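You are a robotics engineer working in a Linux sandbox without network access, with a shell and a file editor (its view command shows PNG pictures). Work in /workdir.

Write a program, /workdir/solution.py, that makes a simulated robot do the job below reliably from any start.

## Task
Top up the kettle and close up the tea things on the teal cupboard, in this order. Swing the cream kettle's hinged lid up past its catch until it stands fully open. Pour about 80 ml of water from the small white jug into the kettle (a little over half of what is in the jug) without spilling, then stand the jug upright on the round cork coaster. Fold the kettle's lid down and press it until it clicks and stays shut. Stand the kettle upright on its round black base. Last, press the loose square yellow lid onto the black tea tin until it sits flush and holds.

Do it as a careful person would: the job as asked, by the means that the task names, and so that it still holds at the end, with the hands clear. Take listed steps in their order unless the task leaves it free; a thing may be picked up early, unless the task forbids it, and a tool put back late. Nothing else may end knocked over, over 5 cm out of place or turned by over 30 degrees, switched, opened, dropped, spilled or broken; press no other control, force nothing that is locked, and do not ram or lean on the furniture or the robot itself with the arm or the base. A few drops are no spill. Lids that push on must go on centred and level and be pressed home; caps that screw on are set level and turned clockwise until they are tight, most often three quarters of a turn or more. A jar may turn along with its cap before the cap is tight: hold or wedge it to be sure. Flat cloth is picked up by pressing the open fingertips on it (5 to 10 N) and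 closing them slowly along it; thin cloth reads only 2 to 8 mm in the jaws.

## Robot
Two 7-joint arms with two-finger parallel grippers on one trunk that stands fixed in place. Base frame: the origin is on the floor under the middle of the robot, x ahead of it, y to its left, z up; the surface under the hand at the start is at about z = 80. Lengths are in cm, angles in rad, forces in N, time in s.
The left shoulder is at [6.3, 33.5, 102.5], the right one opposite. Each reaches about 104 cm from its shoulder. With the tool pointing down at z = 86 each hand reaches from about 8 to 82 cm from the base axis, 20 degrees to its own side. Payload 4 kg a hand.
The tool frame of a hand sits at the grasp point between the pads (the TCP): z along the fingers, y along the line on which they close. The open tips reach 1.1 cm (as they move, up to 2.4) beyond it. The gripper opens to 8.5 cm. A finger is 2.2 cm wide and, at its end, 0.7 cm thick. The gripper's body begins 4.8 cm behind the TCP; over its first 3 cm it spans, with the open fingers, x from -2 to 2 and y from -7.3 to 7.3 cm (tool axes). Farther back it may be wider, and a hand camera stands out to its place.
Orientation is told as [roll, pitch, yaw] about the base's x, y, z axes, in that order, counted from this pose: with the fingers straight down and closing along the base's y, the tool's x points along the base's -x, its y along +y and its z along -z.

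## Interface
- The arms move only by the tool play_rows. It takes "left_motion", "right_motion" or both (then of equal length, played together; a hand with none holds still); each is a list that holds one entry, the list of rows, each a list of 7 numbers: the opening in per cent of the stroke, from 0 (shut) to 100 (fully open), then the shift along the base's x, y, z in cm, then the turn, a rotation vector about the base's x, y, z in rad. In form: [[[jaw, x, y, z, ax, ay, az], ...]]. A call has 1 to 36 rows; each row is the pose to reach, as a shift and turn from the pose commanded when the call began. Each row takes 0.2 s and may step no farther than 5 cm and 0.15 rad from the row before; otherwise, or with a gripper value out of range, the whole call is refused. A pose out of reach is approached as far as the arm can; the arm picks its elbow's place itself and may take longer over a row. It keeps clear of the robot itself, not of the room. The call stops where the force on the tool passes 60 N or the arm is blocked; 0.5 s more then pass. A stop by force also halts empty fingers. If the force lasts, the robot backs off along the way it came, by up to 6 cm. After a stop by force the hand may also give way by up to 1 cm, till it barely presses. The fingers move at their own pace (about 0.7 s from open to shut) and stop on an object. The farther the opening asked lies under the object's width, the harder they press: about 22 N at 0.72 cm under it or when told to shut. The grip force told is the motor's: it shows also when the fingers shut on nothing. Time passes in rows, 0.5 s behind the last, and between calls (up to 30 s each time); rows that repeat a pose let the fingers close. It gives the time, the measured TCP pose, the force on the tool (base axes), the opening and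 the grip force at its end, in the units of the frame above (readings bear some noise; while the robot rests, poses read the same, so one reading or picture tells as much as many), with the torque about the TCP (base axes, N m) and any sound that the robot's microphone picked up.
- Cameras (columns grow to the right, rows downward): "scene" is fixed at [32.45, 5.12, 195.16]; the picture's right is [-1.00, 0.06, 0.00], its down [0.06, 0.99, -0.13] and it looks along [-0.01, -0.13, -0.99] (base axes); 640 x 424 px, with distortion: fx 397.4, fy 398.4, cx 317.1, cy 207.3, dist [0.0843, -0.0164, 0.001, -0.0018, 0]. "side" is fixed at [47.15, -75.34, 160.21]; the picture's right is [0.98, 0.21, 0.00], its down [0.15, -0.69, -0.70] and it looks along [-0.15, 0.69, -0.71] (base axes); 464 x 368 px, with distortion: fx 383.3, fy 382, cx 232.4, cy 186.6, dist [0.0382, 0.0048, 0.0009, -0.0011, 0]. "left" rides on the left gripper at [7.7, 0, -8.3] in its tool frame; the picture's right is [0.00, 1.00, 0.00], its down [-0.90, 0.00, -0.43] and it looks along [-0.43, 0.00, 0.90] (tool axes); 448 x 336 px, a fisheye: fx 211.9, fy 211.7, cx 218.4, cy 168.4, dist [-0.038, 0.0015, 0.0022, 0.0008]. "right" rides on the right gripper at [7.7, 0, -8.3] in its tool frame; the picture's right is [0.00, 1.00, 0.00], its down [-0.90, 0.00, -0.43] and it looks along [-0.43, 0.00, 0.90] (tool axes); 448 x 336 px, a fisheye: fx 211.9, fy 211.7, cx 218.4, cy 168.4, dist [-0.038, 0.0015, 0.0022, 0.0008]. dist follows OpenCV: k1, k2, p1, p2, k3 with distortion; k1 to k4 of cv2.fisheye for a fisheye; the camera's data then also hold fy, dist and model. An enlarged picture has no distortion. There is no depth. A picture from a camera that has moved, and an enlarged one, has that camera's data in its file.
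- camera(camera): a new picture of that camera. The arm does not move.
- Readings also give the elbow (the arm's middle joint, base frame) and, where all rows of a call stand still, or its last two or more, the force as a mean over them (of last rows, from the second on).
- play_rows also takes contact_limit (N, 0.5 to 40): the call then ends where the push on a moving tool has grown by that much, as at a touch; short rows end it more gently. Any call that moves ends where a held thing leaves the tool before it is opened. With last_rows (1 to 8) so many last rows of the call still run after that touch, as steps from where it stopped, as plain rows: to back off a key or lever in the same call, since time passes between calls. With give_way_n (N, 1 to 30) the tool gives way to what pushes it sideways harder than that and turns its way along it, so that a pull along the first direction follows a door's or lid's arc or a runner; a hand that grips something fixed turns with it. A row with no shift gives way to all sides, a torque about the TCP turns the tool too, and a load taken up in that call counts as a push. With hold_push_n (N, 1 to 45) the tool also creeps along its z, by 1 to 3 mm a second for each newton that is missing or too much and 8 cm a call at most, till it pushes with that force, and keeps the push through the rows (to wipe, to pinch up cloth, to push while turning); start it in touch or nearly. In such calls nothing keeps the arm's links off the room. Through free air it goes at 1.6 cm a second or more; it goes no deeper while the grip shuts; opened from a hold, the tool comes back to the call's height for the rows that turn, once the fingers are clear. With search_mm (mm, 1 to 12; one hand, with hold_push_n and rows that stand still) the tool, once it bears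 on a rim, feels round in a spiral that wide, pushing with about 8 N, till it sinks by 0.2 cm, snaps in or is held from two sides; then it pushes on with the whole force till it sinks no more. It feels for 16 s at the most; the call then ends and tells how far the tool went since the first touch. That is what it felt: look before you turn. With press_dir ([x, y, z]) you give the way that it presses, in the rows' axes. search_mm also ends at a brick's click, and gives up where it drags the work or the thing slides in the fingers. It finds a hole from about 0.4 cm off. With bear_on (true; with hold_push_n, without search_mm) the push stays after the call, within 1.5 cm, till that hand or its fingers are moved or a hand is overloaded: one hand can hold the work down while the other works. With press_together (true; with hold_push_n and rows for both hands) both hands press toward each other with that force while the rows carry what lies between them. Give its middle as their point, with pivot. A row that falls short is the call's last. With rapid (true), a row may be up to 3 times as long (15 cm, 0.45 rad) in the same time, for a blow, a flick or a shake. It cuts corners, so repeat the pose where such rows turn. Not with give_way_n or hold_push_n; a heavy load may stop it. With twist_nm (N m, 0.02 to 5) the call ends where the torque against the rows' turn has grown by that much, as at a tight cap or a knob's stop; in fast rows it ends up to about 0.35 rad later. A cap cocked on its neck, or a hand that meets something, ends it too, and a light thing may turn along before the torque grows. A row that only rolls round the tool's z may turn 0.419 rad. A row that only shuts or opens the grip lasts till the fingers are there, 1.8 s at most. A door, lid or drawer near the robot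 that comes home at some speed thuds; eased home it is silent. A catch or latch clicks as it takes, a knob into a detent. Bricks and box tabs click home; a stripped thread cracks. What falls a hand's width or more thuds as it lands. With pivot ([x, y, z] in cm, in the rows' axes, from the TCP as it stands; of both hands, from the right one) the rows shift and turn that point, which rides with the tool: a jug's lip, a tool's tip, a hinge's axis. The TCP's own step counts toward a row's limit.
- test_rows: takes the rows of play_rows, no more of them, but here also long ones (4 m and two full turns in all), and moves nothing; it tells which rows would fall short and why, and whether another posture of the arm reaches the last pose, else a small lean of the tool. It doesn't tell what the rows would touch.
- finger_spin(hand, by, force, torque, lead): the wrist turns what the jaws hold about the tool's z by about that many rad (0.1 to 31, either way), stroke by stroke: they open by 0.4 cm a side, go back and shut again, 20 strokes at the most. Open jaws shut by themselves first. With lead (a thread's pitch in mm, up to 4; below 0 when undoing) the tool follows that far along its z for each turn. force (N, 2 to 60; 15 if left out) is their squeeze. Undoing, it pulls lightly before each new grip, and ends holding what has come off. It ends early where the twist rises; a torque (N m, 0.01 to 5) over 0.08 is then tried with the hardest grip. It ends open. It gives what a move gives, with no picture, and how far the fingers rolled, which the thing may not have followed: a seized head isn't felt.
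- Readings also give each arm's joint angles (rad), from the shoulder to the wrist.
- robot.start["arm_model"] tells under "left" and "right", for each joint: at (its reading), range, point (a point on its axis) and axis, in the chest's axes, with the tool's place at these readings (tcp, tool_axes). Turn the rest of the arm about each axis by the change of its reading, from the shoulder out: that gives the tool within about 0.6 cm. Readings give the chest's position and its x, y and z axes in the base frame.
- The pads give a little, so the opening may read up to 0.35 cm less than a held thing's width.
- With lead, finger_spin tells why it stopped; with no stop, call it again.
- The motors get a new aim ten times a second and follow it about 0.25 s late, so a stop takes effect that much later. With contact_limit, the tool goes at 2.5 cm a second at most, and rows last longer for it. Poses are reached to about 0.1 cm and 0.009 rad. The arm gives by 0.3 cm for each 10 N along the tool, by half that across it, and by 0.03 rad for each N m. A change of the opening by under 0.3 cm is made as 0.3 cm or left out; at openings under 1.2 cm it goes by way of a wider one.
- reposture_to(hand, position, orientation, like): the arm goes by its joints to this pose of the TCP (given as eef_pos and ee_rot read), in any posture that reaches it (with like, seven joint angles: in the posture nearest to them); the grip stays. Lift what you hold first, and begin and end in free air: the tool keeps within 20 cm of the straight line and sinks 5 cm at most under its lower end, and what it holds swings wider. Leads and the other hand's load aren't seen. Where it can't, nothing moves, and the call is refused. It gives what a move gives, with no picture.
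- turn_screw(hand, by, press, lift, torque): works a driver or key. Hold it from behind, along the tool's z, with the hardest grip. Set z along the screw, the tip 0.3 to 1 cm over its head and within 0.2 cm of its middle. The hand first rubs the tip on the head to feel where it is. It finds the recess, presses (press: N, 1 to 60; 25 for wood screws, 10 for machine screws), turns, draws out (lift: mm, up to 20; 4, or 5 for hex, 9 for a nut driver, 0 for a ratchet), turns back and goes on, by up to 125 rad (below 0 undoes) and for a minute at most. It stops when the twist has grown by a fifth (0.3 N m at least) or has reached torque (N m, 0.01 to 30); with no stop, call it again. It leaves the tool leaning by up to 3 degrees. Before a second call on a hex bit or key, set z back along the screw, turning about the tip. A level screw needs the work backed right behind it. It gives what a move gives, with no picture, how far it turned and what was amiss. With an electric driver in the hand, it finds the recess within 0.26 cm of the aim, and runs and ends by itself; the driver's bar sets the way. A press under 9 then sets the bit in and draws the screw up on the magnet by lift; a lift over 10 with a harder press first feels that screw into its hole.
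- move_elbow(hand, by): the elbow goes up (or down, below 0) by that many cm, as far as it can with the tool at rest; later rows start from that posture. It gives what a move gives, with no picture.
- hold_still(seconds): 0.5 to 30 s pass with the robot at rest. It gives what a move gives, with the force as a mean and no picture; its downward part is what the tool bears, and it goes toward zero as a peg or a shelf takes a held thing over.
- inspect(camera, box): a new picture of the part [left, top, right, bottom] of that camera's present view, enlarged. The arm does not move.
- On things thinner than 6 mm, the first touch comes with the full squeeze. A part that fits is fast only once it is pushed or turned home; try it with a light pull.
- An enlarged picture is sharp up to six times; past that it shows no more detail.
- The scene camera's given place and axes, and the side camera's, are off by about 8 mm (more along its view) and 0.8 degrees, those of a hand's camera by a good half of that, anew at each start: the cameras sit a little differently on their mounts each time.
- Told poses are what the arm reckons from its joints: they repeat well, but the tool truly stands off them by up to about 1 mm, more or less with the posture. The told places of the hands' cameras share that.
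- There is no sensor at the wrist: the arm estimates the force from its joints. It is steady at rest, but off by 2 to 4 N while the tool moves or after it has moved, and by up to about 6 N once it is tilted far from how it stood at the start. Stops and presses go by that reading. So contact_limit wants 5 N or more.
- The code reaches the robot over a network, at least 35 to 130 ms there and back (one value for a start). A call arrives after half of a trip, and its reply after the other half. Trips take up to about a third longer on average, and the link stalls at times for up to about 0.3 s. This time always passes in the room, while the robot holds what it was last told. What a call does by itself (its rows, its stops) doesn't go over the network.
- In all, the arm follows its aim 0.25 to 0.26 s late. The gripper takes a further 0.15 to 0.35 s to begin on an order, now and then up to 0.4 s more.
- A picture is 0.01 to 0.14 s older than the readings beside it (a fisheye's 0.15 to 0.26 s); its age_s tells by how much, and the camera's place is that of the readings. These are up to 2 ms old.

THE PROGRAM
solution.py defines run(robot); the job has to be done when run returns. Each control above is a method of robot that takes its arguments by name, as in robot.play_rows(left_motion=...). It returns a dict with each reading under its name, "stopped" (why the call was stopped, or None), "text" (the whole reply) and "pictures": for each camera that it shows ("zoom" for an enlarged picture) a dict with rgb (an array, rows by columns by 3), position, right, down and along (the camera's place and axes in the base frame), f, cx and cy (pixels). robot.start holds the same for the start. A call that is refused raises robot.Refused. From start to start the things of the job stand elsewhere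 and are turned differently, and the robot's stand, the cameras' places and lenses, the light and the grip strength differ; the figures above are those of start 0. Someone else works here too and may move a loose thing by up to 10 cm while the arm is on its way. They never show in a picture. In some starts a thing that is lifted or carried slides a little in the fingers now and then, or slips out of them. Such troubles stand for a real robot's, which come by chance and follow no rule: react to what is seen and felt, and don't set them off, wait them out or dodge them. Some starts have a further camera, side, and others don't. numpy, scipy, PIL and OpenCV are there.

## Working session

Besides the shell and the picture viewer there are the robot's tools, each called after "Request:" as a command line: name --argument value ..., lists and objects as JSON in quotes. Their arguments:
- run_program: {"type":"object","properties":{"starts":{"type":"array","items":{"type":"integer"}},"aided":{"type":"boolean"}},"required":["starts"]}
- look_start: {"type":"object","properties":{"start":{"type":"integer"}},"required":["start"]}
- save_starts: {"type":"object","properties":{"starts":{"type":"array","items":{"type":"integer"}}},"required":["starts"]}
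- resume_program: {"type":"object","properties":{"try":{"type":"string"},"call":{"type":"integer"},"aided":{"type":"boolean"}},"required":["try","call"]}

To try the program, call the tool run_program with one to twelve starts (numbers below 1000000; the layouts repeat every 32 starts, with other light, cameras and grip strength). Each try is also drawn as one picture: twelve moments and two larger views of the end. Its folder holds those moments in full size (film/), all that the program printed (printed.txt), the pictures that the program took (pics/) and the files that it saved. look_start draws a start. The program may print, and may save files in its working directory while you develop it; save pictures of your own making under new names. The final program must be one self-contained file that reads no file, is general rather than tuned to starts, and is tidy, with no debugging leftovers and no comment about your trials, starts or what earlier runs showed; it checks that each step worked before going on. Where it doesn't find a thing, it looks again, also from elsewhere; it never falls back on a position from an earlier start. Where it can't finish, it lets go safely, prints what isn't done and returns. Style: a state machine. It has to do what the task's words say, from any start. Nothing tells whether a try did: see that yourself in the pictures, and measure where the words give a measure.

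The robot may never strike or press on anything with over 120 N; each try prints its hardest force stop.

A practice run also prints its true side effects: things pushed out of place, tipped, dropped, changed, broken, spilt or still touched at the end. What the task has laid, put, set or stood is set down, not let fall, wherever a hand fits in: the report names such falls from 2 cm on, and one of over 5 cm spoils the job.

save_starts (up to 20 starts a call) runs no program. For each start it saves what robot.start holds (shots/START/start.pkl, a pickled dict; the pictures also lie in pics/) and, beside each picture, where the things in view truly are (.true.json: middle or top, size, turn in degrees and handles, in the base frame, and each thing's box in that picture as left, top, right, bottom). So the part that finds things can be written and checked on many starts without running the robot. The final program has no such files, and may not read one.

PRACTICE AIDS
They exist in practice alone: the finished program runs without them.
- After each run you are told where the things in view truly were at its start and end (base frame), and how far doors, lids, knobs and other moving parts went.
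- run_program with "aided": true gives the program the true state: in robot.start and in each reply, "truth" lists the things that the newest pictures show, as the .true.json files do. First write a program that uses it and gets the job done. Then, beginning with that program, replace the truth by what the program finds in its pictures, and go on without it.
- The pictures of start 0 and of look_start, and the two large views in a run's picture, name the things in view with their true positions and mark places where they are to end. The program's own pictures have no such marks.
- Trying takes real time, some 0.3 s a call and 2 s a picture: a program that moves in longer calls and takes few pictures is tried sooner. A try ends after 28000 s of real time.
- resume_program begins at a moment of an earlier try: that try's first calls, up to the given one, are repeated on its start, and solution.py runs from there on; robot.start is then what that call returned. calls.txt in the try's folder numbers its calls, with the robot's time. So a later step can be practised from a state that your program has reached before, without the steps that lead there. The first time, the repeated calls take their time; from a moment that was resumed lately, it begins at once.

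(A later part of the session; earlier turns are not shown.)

View /workdir/v/m.png

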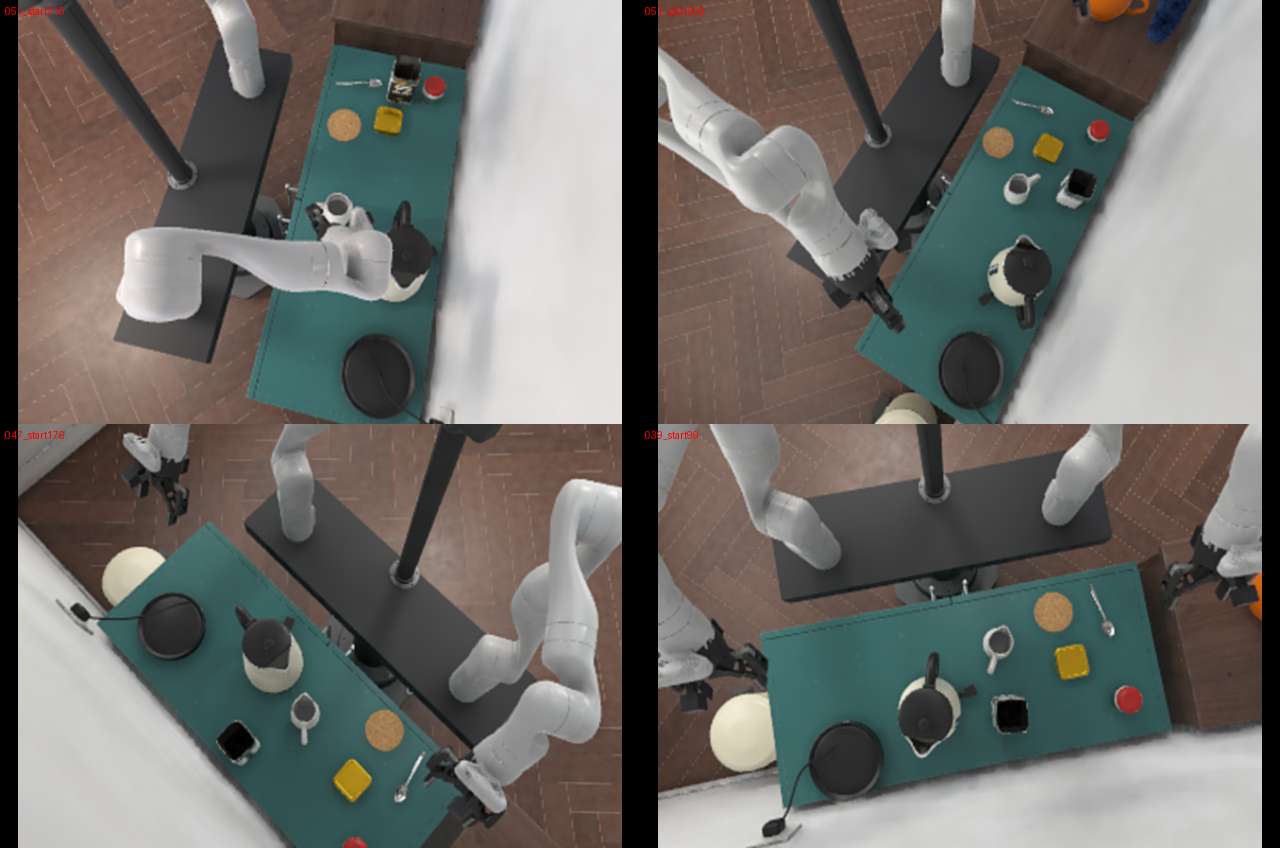

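```bash
cd /workdir; cat dev/spy.py; cat dev/r_go.py; cat src/d_controls.py; cat src/a_geometry.py | sed -n 1,122p
```

```text
# development spy: saves pictures and states, and compares with the truth where there is any
import pickle, time, sys, copy
np.set_printoptions(precision=2,suppress=True,linewidth=200)
def pp(P): return '(%.1f %.1f %.1f y%.0f t%.0f)'%(P[0,3],P[1,3],P[2,3],np.degrees(yaw_of(P)),np.degrees(tilt_of(P)))
NAMES=dict(kettle=('kettle',(3.1,0,9.8)),jug=('milk jug',(1.8,0,5)),coaster=('coaster',(0,0,.3)),base=('kettle base',(0,0,1.13)),tin=('tea tin',(0,0,5.63)),lid=('lid',(0,0,.9)),timer=('kitchen timer',(0,0,1.7)),spoon=('teaspoon',(0,0,.7)),plug=('kettle plug',(0,0,0)))
def true_pose(T,name):
    n,c=NAMES[name]
    if name=='base' and 'electric kettle base' in T: return standing(*T['electric kettle base']['top'][:2])
    if n not in T: return None
    t=T[n]; P=shift(*t['centre'])@turn(z=np.radians(t['yaw']) if name not in('coaster','base','plug') else 0)
    if name=='kettle': P=P@turn(y=-np.radians(t['tilt']))
    return P@shift(*-np.array(c))
#END_TRUTH
LOG=open('log.txt','w')
def log(*a): print(*a,file=LOG,flush=True)
PlainEyes,PlainJob,plain_run=Eyes,Job,run
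class Eyes(PlainEyes):
    def __init__(s,world,planner,controls):
        super().__init__(world,planner,controls); s.c=controls; s.truth={t['name']:t for t in controls.robot.start.get('truth') or []}; s.n=0; s.calls=0; s.fresh=set()
        call=controls.call
        def spy(control,**a):
            s.calls+=1; r=call(control,**a)
            if r.get('truth'): s.fresh={t['name'] for t in r['truth']}; s.truth.update({t['name']:t for t in r['truth']})
            for l in r['text'].split('\n'):
                if not l.startswith(('left_','right_','chest','time_s','truth')) and 'joints allow' not in l and 'so far' not in l and control not in('camera','inspect') and l.strip(): log('     ~',s.calls,l[:170])
            if control in('camera','inspect'):
                s.pic=(a['camera'],list(r['pictures'].values())[0]); f=sys._getframe(1); names=[]; name=''
                while f: names.append(f.f_code.co_name); name=name or (f.f_locals.get('name') if f.f_code.co_name=='close_up' else ''); f=f.f_back
                s.tag=next((t for k,t in(('calibrate','finger'),('hold_on','held_'+name),('correction','correction_'+name),('confirm','confirm_'+name),('study','study_'+name),('survey','survey')) if k in names),'other'); s.keep(s.tag,guess=s.world.poses.get(name))
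            return r
        controls.call=spy
    def keep(s,tag,**more):
        cam,p=s.pic
        pickle.dump(dict(cam=cam,pic=p,tag=tag,tools={h:s.c.pose(h) for h in SIDES},gap={h:s.c.gap(h) for h in SIDES},joints=dict(s.planner.joints),truth=dict(s.truth),poses=dict(s.world.poses),open=s.world.kettle_open,state=s.job.state,mount=s.mounts.get(cam),**more),open('pic%03d_%s.pkl'%(s.n,tag),'wb')); s.n+=1
    def versus(s,name,P,more=''):
        T=true_pose(s.truth,name); out=''
        if T is not None:
            c=NAMES[name][1]; d=apply(P,c)-apply(T,c); a=np.degrees(yaw_of(inverse(T)@P)); a=(a+45)%90-45 if name in('lid','tin') else 0 if name in('base','coaster') else a; tt=s.truth.get(NAMES[name][0],{}).get('tilt',0)
            out='err %s y%.0f true tilt %d'%(d,a,tt)+(' !!' if np.linalg.norm(d[:2])>.5 or abs(a)>4 or abs(np.degrees(tilt_of(P))-tt)>3 else '')
        log('   %03d'%(s.n-1),s.pic[0][0],s.tag,pp(P),more,out)
    def accept(s,name,found): s.versus(name,found.pose,'s%.2f/%d'%found[1:]); super().accept(name,found)
    def hold_on(s,name,hand):
        g=s.world.poses[name]; SUP.clear(); h=super().hold_on(name,hand); d,a=apart(g,s.world.poses[name]); s.versus(name,s.world.poses[name],'moved %.1f/%.0f gap %.2f s%s'%(d,np.degrees(a),s.c.gap(hand),'+'.join(SUP))); return h
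SUP=[]; _locate_held=locate_held
def locate_held(*a):
    r=_locate_held(*a); SUP.append('%.2f/%d'%r[1:]); return r
_water_seen=water_seen
def water_seen(*a):
    r=_water_seen(*a); log('   water',r and round(r)); return r
STATES=[n for n in vars(PlainJob) if list(vars(PlainJob)).index(n)>=list(vars(PlainJob)).index('survey') and callable(vars(PlainJob)[n])]
class Job(PlainJob):
    def __init__(s,robot):
        super().__init__(robot); s.eyes.job=s; globals()['JOB']=s; s.state=None
        for n in STATES:
            def w(f=getattr(s,n),n=n):
                s.state=n; log('%s call %d t%.0f'%(n,s.eyes.calls,s.controls.readings['time_s']))
                pickle.dump(dict(state=n,job={k:v for k,v in vars(s).items() if k not in STATES+['world','planner','controls','choices','eyes']},world=vars(s.world),mounts=s.eyes.mounts,lenses=s.eyes.lenses,openings=s.controls.openings,heard=s.controls.heard,readings={k:v for k,v in s.controls.readings.items() if k!='pictures'},truth=s.eyes.truth),open('state%03d.pkl'%s.eyes.calls,'wb'))
                try: return f()
                except Trouble as t: log('  TROUBLE',t); raise
            setattr(s,n,w)
def restore(robot,path):
    S=pickle.load(open(path,'rb')); robot.start={**S['readings'],**robot.start}; job=Job(robot)
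    vars(job).update(S['job']); vars(job.world).update(S['world']); job.eyes.mounts,job.eyes.lenses,job.eyes.truth=S['mounts'],S['lenses'],S['truth']; job.controls.openings,job.controls.heard=S['openings'],S['heard']
    for h in SIDES: job.planner.joints[h]=np.array(robot.start[h+'_joint angles'])
    return job,S['state']

def run(robot):
    global Job
    job,state=restore(robot,STATE)
    job.resume_at=getattr(job,'resume_at','arrange')
    for n in STOP: setattr(job,n,lambda:'done')
    survey=job.survey
    def first(): job.survey=survey; job.visits['survey']=0; return state
    job.survey=first; Job=lambda robot:job
    plain_run(robot)
# ----------------------------------------------------------------------------- moving

# The length and the angle of one row.
BRISK, STEADY, GENTLE = (4.5, 0.12), (2.6, 0.09), (1.2, 0.06)
CREEP, TRICKLE, FEEL = (0.4, 0.03), (0.5, 0.015), (0.12, 0.01)
HOME_POSTURE = [-0.52, -0.32, 0.0, 1.89, -0.29, 1.1, 0.6]


class Slipped(Trouble):
    """A held thing left the fingers."""


class Controls:
    """The robot's controls, in terms of tool poses."""

    def __init__(self, robot, planner):
        self.robot, self.planner = robot, planner
        self.readings = dict(robot.start)
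        self.openings = {hand: 8.5 for hand in SIDES}
        self.heard = Counter()

    def call(self, control, **arguments):
        try:
            reply = getattr(self.robot, control)(**arguments)
        except self.robot.Refused as refusal:
            raise Trouble(f"{control} was refused: {refusal}")
        self.readings.update(reply)
        self.heard.update(re.findall(r"click|snap", " ".join(re.findall(r"heard:.*", reply["text"]))))
        for hand in SIDES:
            self.planner.joints[hand] = np.array(self.readings[f"{hand}_joint angles"])
        return reply

    def pose(self, hand):
        rotation = Rotation.from_euler("xyz", self.readings[f"{hand}_ee_rot"]).as_matrix()
        return rigid(rotation @ FINGERS_DOWN, self.readings[f"{hand}_eef_pos"])

    def gap(self, hand):
        return self.readings[f"{hand}_finger_gap"]

    def motion(self, hand, steps):
        """The argument that has one row for each pose."""
        start, steps = self.pose(hand), np.asarray(steps)
        rows = np.c_[np.full(len(steps), self.openings[hand] / 0.085), steps[:, :3, 3] - start[:3, 3],
                     rotation_between(start, steps)]
        return {f"{hand}_motion": [rows.clip(max=100).tolist()]}

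    def can_follow(self, route):
        """Whether the robot's own test finds a route in reach."""
        try:
            reply = self.robot.test_rows(**self.motion(route.hand, [*route.way, *route.poses[1:]]))
        except self.robot.Refused:
            return False
        return "would fall short" not in reply["text"]

    def play(self, hand, steps, **limits):
        """Play one row for each pose, and tell why the call was stopped, if it was."""
        reply = self.call("play_rows", **self.motion(hand, steps), **limits)
        if "left the tool" in reply["text"]:
            raise Slipped("the thing slipped out of the fingers")
        return reply["stopped"]

    def move(self, hand, poses, pace, rest=0, slack=1.5, **limits):
        """Go through the poses and rest for some rows. With limits, tell whether they ended the move."""
        steps = steps_along([self.pose(hand)] + list(poses), pace[0] / 2, pace[1] / 2)
        while len(steps):
            start = self.pose(hand)
            fits = apart(start, steps[:2 * (33 - rest)])[1] < 2.0
            count = len(fits) if fits.all() else fits.argmin()
            rows = steps_along([start] + list(steps[:count]), *pace, eased=True)
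            steps = steps[count:]
            stopped = self.play(hand, np.concatenate([rows] + [rows[-1:]] * rest)[:36], **limits)
            if stopped and limits:
                return True
            distance, angle = apart(self.pose(hand), rows[-1])
            if stopped or distance > slack or angle > slack / 15:
                raise Trouble(f"the {hand} hand did not get where it should ({stopped or 'it fell short'})")
        return False

    def travel(self, hand, options, pace=BRISK):
        """Take the empty hand to the best of the options."""
        gap = max(self.gap(hand), self.openings[hand])
        options = list(options)
        route = self.planner.insist(lambda: self.planner.routes(hand, options, gap, tries=16), f"move the {hand} hand")
        self.move(hand, route.way, pace, rest=2)

    def park(self, hand):
        """Take the hand out of the way, to where its camera has an overview, and the arm to its home posture."""
        options = list(overview_options(hand, 42))
        home, here = options[0].poses[0], self.pose(hand)
        if apart(here, home)[0] > 1:
            aside = [Option([rigid(turn(z=angle)[:3, :3] @ here[:3, :3], home[:3, 3])], 8) for angle in circle(6)]
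            self.travel(hand, options + aside)
        if np.abs(self.planner.joints[hand] - HOME_POSTURE).max() > 0.15:
            angles = Rotation.from_matrix(home[:3, :3] @ FINGERS_DOWN).as_euler("xyz").tolist()
            self.call("reposture_to", hand=hand, position=home[:3, 3].tolist(), orientation=angles, like=HOME_POSTURE)
        self.openings[hand] = 8.5
        self.wait(hand, 3)

    def wait(self, hand, rows, **limits):
        return self.play(hand, [self.pose(hand)] * rows, **limits)

    def grip(self, hand, opening):
        """Drive the fingers to an opening and give the one they reach."""
        self.openings[hand] = opening
        self.wait(hand, 5)
        return self.gap(hand)


"""Top up the kettle and close up the tea things.

Lengths are in cm and angles in rad. A pose is a 4 x 4 matrix in the robot's base frame. A thing's own
frame stands in the middle of its foot, with z up and x toward its handle.
"""
import re
from collections import Counter, namedtuple
from contextlib import contextmanager, suppress
from itertools import dropwhile, islice, product

import cv2
import numpy as np
from scipy.interpolate import CubicSpline
from scipy.ndimage import gaussian_filter1d
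from scipy.signal import find_peaks
from scipy.spatial.transform import Rotation

TABLE, CUPBOARD_DEPTH = 80.0, 43.55
SIDES = {"left": 1, "right": -1}
OTHER = {"left": "right", "right": "left"}
FINGERS_DOWN = np.diag([-1.0, 1.0, -1.0])


class Trouble(Exception):
    """A step did not work out."""


class NoWay(Trouble):
    """The arms cannot do a step as things stand."""


class Unseen(Trouble):
    """A thing is not seen where it should be."""


# ----------------------------------------------------------------------------- geometry

def rigid(rotation, position):
    pose = np.eye(4)
    pose[:3, :3], pose[:3, 3] = rotation, position
    return pose


def shift(x=0.0, y=0.0, z=0.0):
    return rigid(np.eye(3), (x, y, z))


def turn(x=0.0, y=0.0, z=0.0, about=(0.0, 0.0, 0.0)):
    """The turn by the rotation vector (x, y, z) about a point."""
    rotation = Rotation.from_rotvec([x, y, z]).as_matrix()
    return rigid(rotation, np.asarray(about) - rotation @ about)


def standing(x, y, yaw=0.0, z=TABLE):
    return shift(x, y, z) @ turn(z=yaw)


def inverse(pose):
    return np.linalg.inv(pose)


def apply(pose, points):
    return np.asarray(points, float) @ np.swapaxes(pose[..., :3, :3], -1, -2) + (
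        pose[..., None, :3, 3] if pose.ndim > 2 else pose[:3, 3])


def unit(vectors):
    return vectors / (np.linalg.norm(vectors, axis=-1, keepdims=True) + 1e-12)


def circle(count):
    return np.arange(count) * 2 * np.pi / count


def yaw_of(pose):
    return np.arctan2(pose[1, 0], pose[0, 0])


def tilt_of(pose):
    return np.arccos(np.clip(abs(pose[2, 2]), 0, 1))


def rotation_between(first, second):
    return Rotation.from_matrix(second[..., :3, :3] @ np.swapaxes(first[..., :3, :3], -1, -2)).as_rotvec()


def apart(first, second):
    """Distance and angle between two poses."""
    return (np.linalg.norm(first[..., :3, 3] - second[..., :3, 3], axis=-1),
            np.linalg.norm(rotation_between(first, second), axis=-1))


def blend(first, second, part):
    """The pose that lies that part of the way from the first to the second."""
    return rigid(turn(*part * rotation_between(first, second))[:3, :3] @ first[:3, :3],
                 first[:3, 3] + part * (second[:3, 3] - first[:3, 3]))


def tool_at(point, camera_side, lean=(0.0, 0.0), beyond=0.0):
    """The tool with its camera toward an azimuth, its wrist tipped along x and y, and point beyond its TCP."""
    upright = turn(z=camera_side + np.pi) @ rigid(FINGERS_DOWN, 0)
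    return shift(*point) @ turn(-lean[1], lean[0]) @ upright @ shift(z=-beyond)


def steps_along(poses, length, angle, eased=False):
    """The poses after the first on the way through all of them, at most a length and an angle apart."""
    poses = np.asarray(poses)
    turns = rotation_between(poses[:-1], poses[1:])
    moves = np.diff(poses[:, :3, 3], axis=0)
    spans = np.maximum(np.linalg.norm(moves, axis=1) / length, np.linalg.norm(turns, axis=1) / angle) + 1e-9
    pace = np.ones(max(1, int(np.ceil(spans.sum()))))
    if eased:
        pace = np.r_[0.3, 0.7, pace[2:], 0.7, 0.3]
    where = np.interp(np.cumsum(pace) / pace.sum() * spans.sum(), np.r_[0, np.cumsum(spans)], np.arange(len(poses)))
    index = np.minimum(where.astype(int), len(spans) - 1)
    part = (where - index)[:, None]
    steps = poses[index]
    steps[:, :3, :3] = Rotation.from_rotvec(turns[index] * part).as_matrix() @ steps[:, :3, :3]
    steps[:, :3, 3] += moves[index] * part
    return steps
```

```bash
cd /workdir; cat src/b_planner.py
```

```text
# ----------------------------------------------------------------------------- shapes

# What stands in the way, as upright cylinders in the thing's frame: x, y, radius, bottom, top.
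KETTLE_BODY = [(0, 0, 7.9, 0, 6), (0, 0, 7.4, 6, 12), (0, 0, 6.8, 12, 17), (0, 0, 6.2, 17, 19.9),
               (-6.4, 0, 1.8, 15.5, 19.8), (7.3, 0, 1.3, 16.8, 20.3), (9.7, 0, 1.4, 16.5, 19.4),
               (12.1, 0, 1.6, 4, 19), (9.5, 0, 1.6, 3, 6), (4.5, -8.9, 1.8, 0, 3.2)]
SHUT_LID = [(0, 0, 4.0, 19.9, 21.1), (-1.35, 0, 1.3, 21, 22.8)]
OPEN_LID = [(5.3, y, 1.3, 19.9, 30.3) for y in (-4.6, -2.3, 0, 2.3, 4.6)] + [(7.0, 0, 1.3, 26.2, 28.8)]
CYLINDERS = {
    "jug": [(0, 0, 3.8, 0, 6), (0, 0, 3.2, 6, 10), (-3.0, 0, 1.0, 8.5, 10), (4.6, 0, 1.0, 2.5, 9.4),
            (6.6, 0, 1.0, 3.5, 9)],
    "tin": [(x, y, 2.6, 0, 11.4) for x in (-1.6, 1.6) for y in (-1.6, 1.6)],
    "lid": [(0, 0, 5.3, 0, 1.9)],
    "coaster": [(0, 0, 5.0, 0, 0.6)],
    "base": [(0, 0, 9.0, 0, 2.3)],
    "plug": [(0, 0, 3.2, -5, 3)],
}

# What is carried, as spheres in the thing's frame: x, y, z, radius.
SPHERES = {
    "jug": [(0, 0, 3.8, 3.8), (0, 0, 6.7, 3.2), (-3.2, 0, 9.4, 0.8), (6.0, 0, 7.6, 1.6), (6.0, 0, 4.8, 1.4)]
    + [(r * np.cos(a), r * np.sin(a), z, 0.8) for a in circle(6) for r, z in ((2.3, 9.3), (2.0, 0.8))],
    "lid": [(x, y, 0.9, 0.9) for x in (-2.9, 0, 2.9) for y in (-2.9, 0, 2.9)],
    "kettle": [(0, 0, 7.5, 7.4), (0, 0, 14.5, 6.7), (-6.6, 0, 18.4, 1.6), (11.9, 0, 17, 1.8), (12.1, 0, 12, 1.6),
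               (11.5, 0, 6, 1.8), (4.6, -9.1, 2.2, 1.4)]
    + [(r * np.cos(a), r * np.sin(a), z, 1.8) for a in circle(10) for r, z in ((6.0, 1.8), (4.4, 18.5))],
}
FINGER_SPHERES = 4

# What each thing is to stand on in the end, and how high above the top that is.
SEATS = {"jug": ("coaster", 0.6), "kettle": ("base", 1.7), "lid": ("tin", 10.1)}


def hand_spheres(gap):
    """The hand as spheres in the tool frame, the fingers first."""
    tip, knuckle = 2.4 - 1.3 * (gap / 8.5) ** 2, 6.0 + 1.3 * gap / 8.5
    paired = [(0, gap / 2 + 0.3, tip - 1.1, 1.1), (0, gap / 2 + 0.9, tip - 3.6, 1.4),
              (0, knuckle - 1.9, -5.2, 1.7), (0, knuckle - 1.9, -8.4, 1.9), (0, 1.8, -6.9, 2.1),
              (-1.0, knuckle - 1.0, -6.5, 1.0), (1.0, knuckle - 1.0, -6.5, 1.0),
              (-3.9, 1.2, -9.5, 1.6), (-3.9, 1.2, -11.0, 1.6), (6.3, 3.0, -15.1, 1.9)]
    middle = [(8.0, 0, -9.8, 2.0), (5.3, 0, -11.8, 2.2), (6.3, 0, -15.1, 1.9), (0, 0, -11.8, 3.8), (0, 0, -15.2, 3.9),
              (0, 0, -19.0, 4.2), (0, 0, -23.0, 4.8), (0, 0, -27.0, 5.0), (0, 0, -31.0, 5.6)]
    return np.array([(x, side * y, z, r) for x, y, z, r in paired for side in (-1, 1)] + middle)


class World:
    """Where the things stand, and how much room they leave."""

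    ROBOT = [(6, 33, 6.5, 0, 108), (6, -33, 6.5, 0, 108), (-3, 0, 6, 0, 200)]

    def __init__(self):
        self.poses = {}
        self.wall = 62.0
        self.kettle_open = False
        self.clutter = []

    def cylinders(self, name):
        if name == "kettle":
            return KETTLE_BODY + (OPEN_LID if self.kettle_open else SHUT_LID)
        return self.clutter if name == "clutter" else CYLINDERS[name]

    def bears(self, name):
        """Whether the thing that belongs on this one stands on it."""
        return any(under == name and top in self.poses and self.poses[top][2, 3] > TABLE + 0.3
                   for top, (under, _) in SEATS.items())

    def room(self, centres, radii, exempt=None, on_table=False):
        """The free distance round each sphere. exempt maps a thing to the spheres that may touch it."""
        room = np.minimum(self.wall - centres[..., 0], centres[..., 2] - TABLE + 9 * on_table)
        for x, y, radius, _, top in self.ROBOT:
            side = np.hypot(centres[..., 0] - x, centres[..., 1] - y) - radius
            room = np.minimum(room, np.maximum(side, centres[..., 2] - top))
        for name, pose in self.poses.items():
            parts = np.array(self.cylinders(name))
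            middles = apply(pose, parts[:, :3] * (1, 1, 0))
            extent = (np.hypot(parts[:, 0], parts[:, 1]) + parts[:, 2]).max()
            near = centres[..., 2] - radii < pose[2, 3] + parts[:, 4].max() + 5
            near &= np.hypot(centres[..., 0] - pose[0, 3], centres[..., 1] - pose[1, 3]) - radii < extent + 5
            if exempt and name in exempt:
                near &= ~exempt[name]
            offsets = centres[near][:, None] - middles
            side = np.hypot(offsets[..., 0], offsets[..., 1]) - parts[:, 2]
            ends = np.maximum(offsets[..., 2] - parts[:, 4], parts[:, 3] - offsets[..., 2])
            distance = np.where((side > 0) & (ends > 0), np.hypot(side, ends), np.maximum(side, ends))
            room[near] = np.minimum(room[near], distance.min(axis=1))
        return room - radii

    def hidden(self, eye, points, but):
        """The share of the points that things other than one hide from an eye."""
        sights = points[:, None] + np.linspace(0.15, 0.85, 8)[:, None] * (eye - points)[:, None]
        return (self.room(sights, 0.0, {name: np.True_ for name in but}).min(axis=1) < 0).mean()


# ----------------------------------------------------------------------------- planning

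class Arm:
    """One arm's kinematics, for many postures at once."""

    def __init__(self, model, chest):
        self.rest = np.array(model["at"])
        self.limits = np.array(model["range"])
        self.points = np.array(model["point"]) + chest
        self.axes = unit(np.array(model["axis"]))
        self.tool = rigid(np.array(model["tool_axes"]).T, np.array(model["tcp"]) + chest)
        self.shoulder = self.points[1]
        self.twists = np.zeros((7, 4, 4))
        self.twists[:, :3, :3] = np.cross(np.eye(3), self.axes[:, None])
        self.twists[:, :3, 3] = np.cross(self.points, self.axes)

    def chain(self, joints):
        """The tool's pose, and a point on each joint with its axis."""
        change = (joints - self.rest)[..., None, None]
        links = np.eye(4) + np.sin(change) * self.twists + (1 - np.cos(change)) * (self.twists @ self.twists)
        for index in range(1, 7):
            links[:, index] = links[:, index - 1] @ links[:, index]
        points = np.einsum("njab,jb->nja", links[..., :3, :3], self.points) + links[..., :3, 3]
        return links[:, 6] @ self.tool, points, np.einsum("njab,jb->nja", links[..., :3, :3], self.axes)

    def follow(self, start, paths):
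        """The postures along tool paths of equal length, with the least joint motion as the robot does it."""
        joints, postures, places = np.tile(start, (len(paths), 1)), [], []
        for goal in np.swapaxes(paths, 0, 1):
            for _ in range(2):
                tool, points, axes = self.chain(joints)
                twist = 0.5 * np.cross(tool[:, :3, :3], goal[:, :3, :3], axis=1).sum(axis=2)
                error = np.concatenate([(goal[:, :3, 3] - tool[:, :3, 3]) / 100, twist], axis=1)
                jacobian = np.concatenate([np.cross(axes, tool[:, None, :3, 3] - points) / 100, axes], axis=2)
                square = np.swapaxes(jacobian, 1, 2) @ jacobian + 1e-5 * np.eye(6)
                joints = joints + np.clip((jacobian @ np.linalg.solve(square, error[..., None]))[..., 0], -0.6, 0.6)
            postures.append(joints)
            places.append(points[:, (1, 3, 5)])
        return np.stack(postures, axis=1), np.stack(places, axis=1)

    @staticmethod
    def link_centres(places):
        """Points along the upper arm and the forearm, from the places of shoulder, elbow and wrist."""
        weights = [(0.6, 0.4, 0), (0.3, 0.7, 0), (0, 1, 0), (0, 0.75, 0.25), (0, 0.5, 0.5), (0, 0.25, 0.75)]
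        return np.einsum("kj,...ja->...ka", np.array(weights), places)


Load = namedtuple("Load", "name in_tool")
Option = namedtuple("Option", "poses cost detail", defaults=(0.0, None))
Route = namedtuple("Route", "hand way poses detail joints cost")


class Planner:
    """Picks, from ways of doing a step, those that the arm can reach and follow without touching anything."""

    def __init__(self, world, arms):
        self.world, self.arms = world, arms
        self.joints = {hand: arm.rest for hand, arm in arms.items()}
        self.random = np.random.default_rng(0)
        self.effort = 1

    def search(self, routes, efforts=(1, 2, 3)):
        """The best result of a search for routes, which is repeated with more options and less room to spare."""
        found = None
        for self.effort in efforts:
            found = routes()
            if found:
                break
        self.effort = 1
        return found[0] if found and isinstance(found, list) else found

    def insist(self, routes, what):
        found = self.search(routes, (1, 2, 3, 3, 3))
        if not found:
            raise NoWay(f"found no way to {what}")
        return found

    def body(self, hand):
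        """Spheres that cover an arm as it stands."""
        tool, points, _ = self.arms[hand].chain(self.joints[hand][None])
        spheres = hand_spheres(8.5)
        links = Arm.link_centres(points[0, (1, 3, 5), :])
        return np.vstack([apply(tool[0], spheres[:, :3]), links]), np.r_[spheres[:, 3], np.full(len(links), 6.0)]

    def hand_room(self, poses, gap, load=None, touch=(), ignore=(), seated=False):
        """The free distance round the hand and its load at each pose. Fingers and load may meet things in touch."""
        spheres = hand_spheres(gap)
        count = len(spheres)
        if load:
            carried = np.array(SPHERES[load.name])
            spheres = np.vstack([spheres, np.c_[apply(load.in_tool, carried[:, :3]), carried[:, 3]]])
        index = np.arange(len(spheres))
        working = (index < FINGER_SPHERES) | (index >= count)
        exempt = {name: working for name in touch}
        exempt.update({name: index >= 0 for name in list(ignore) + ([load.name] if load else [])})
        return self.world.room(apply(poses, spheres[:, :3]), spheres[:, 3], exempt, working & seated).min(axis=-1)

    def detour(self, hand, start, goal, style, level):
        """Poses to pass between start and goal. With level, the tool turns only about the vertical."""
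        if style == 0:
            return [goal]
        draw = self.random.uniform
        low = max(start[2, 3], goal[2, 3])
        height = draw(low, max(low + 3, 118.0 if style > 3 else 108.0))
        middle = turn(*rotation_between(start, goal) / 2) @ start
        middle[:3, 3] = *(start[:2, 3] + goal[:2, 3]) / 2, height
        if style > 2:
            middle[:2, 3] = np.minimum(middle[:2, 3] + draw((-14, -12), (4, 12)), (self.world.wall - 14, 60))
        if style % 2 == 0 and level:
            middle[:3, :3] = turn(z=draw(-np.pi, np.pi))[:3, :3] @ middle[:3, :3]
        elif style % 2 == 0:
            home = unit(self.arms[hand].shoulder[:2] - middle[:2, 3])
            middle = tool_at(middle[:3, 3], draw(-np.pi, np.pi), draw(0, 0.6) * home + draw(-0.35, 0.35, 2))
        rise, fall = ([shift(z=draw(0.5, 1.0) * (height - end[2, 3])) @ end] if end[2, 3] < height - 4 else []
                      for end in (start, goal))
        return rise + [middle] + fall + [goal]

    def routes(self, hand, options, gap, load=None, touch=(), ignore=(), joints=None, tight=0.5, keep=20, tries=10):
        """The options that can be done, cheapest first, each with the way from the present posture to its start."""
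        arm = self.arms[hand]
        joints = self.joints[hand] if joints is None else joints
        start = arm.chain(joints[None])[0][0]
        ranked = []
        for option in options:
            poses = np.array(option.poses)
            reach = np.linalg.norm(poses[:, :3, 3] - 31 * poses[:, :3, 2] - arm.shoulder, axis=1)
            if reach.min() > 26.5 and reach.max() < 72.5:
                steps = steps_along(np.concatenate([poses[:1], poses]), 2.0, 0.1)
                room = self.hand_room(steps, gap, load, touch, ignore, seated=True).min()
                if room > tight - 0.15 * (self.effort - 1):
                    strain = max(0, reach.max() - 66) / 6 + max(0, 32 - reach.min()) / 6
                    ranked.append((option.cost + strain + max(0, 2.5 - room), option, steps))
        ranked.sort(key=lambda entry: entry[0])

        candidates = []
        for cost, option, steps in ranked[:keep * self.effort]:
            ends = self.hand_room(np.array([start, option.poses[0]]), gap, load, ignore=ignore)
            needed = min(1.8, ends.min() - 0.15)
            for style in range(tries + (tries > 1) * 3 * (self.effort - 1)):
                way = self.detour(hand, start, option.poses[0], style, level=load is not None)
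                travel = steps_along([start] + way, 3.0, 0.12)
                room = self.hand_room(travel, gap, load, ignore=ignore)
                if room.min() > needed:
                    toll = 0.05 * np.maximum(0, 3.5 - room).sum() + 0.015 * len(travel)
                    candidates.append((cost + toll, option, way, np.concatenate([travel, steps])))
        if not candidates:
            return []

        length = max(len(path) for *_, path in candidates)
        paths = np.array([path[np.minimum(np.arange(length), len(path) - 1)] for *_, path in candidates])
        postures, places = arm.follow(joints, paths)
        slack = np.minimum(postures - arm.limits[:, 0], arm.limits[:, 1] - postures)
        first_slack = np.minimum(joints - arm.limits[:, 0], arm.limits[:, 1] - joints)
        slack = np.where(slack > first_slack - 0.02, np.maximum(slack, 0.15), slack).min(axis=(1, 2))
        jumps = np.abs(np.diff(postures, axis=1, prepend=np.tile(joints, (len(paths), 1, 1)))).max(axis=2)
        links = Arm.link_centres(places)
        link_room = self.world.room(links[:, :, 1:], 5.5, {name: np.True_ for name in ignore}).min(axis=(1, 2))
        centres, radii = self.body(OTHER[hand])
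        own = np.concatenate([links, apply(paths, [(0, 0, -z) for z in (2, 10, 20, 31)])], axis=2)[:, ::2]
        squares = (own ** 2).sum(axis=-1)[..., None] + (centres ** 2).sum(axis=-1) - 2 * own @ centres.T
        arm_room = (np.sqrt(np.maximum(squares, 0)) - radii - 8).min(axis=(1, 2, 3))

        best = {}
        for index, (cost, option, way, _) in enumerate(candidates):
            if slack[index] > 0.1 and jumps[index].max() < 0.45 and link_room[index] > 1 and arm_room[index] > 0:
                cost += (0.08 * jumps[index].sum() + 4 * max(0, 0.4 - slack[index])
                         + 5 * max(0, jumps[index].max() - 0.22) + 0.5 * max(0, abs(postures[index, -1, 2]) - 0.6))
                if id(option) not in best or cost < best[id(option)].cost:
                    best[id(option)] = Route(hand, way, option.poses, option.detail, postures[index, -1], cost)
        return sorted(best.values(), key=lambda route: route.cost)
```

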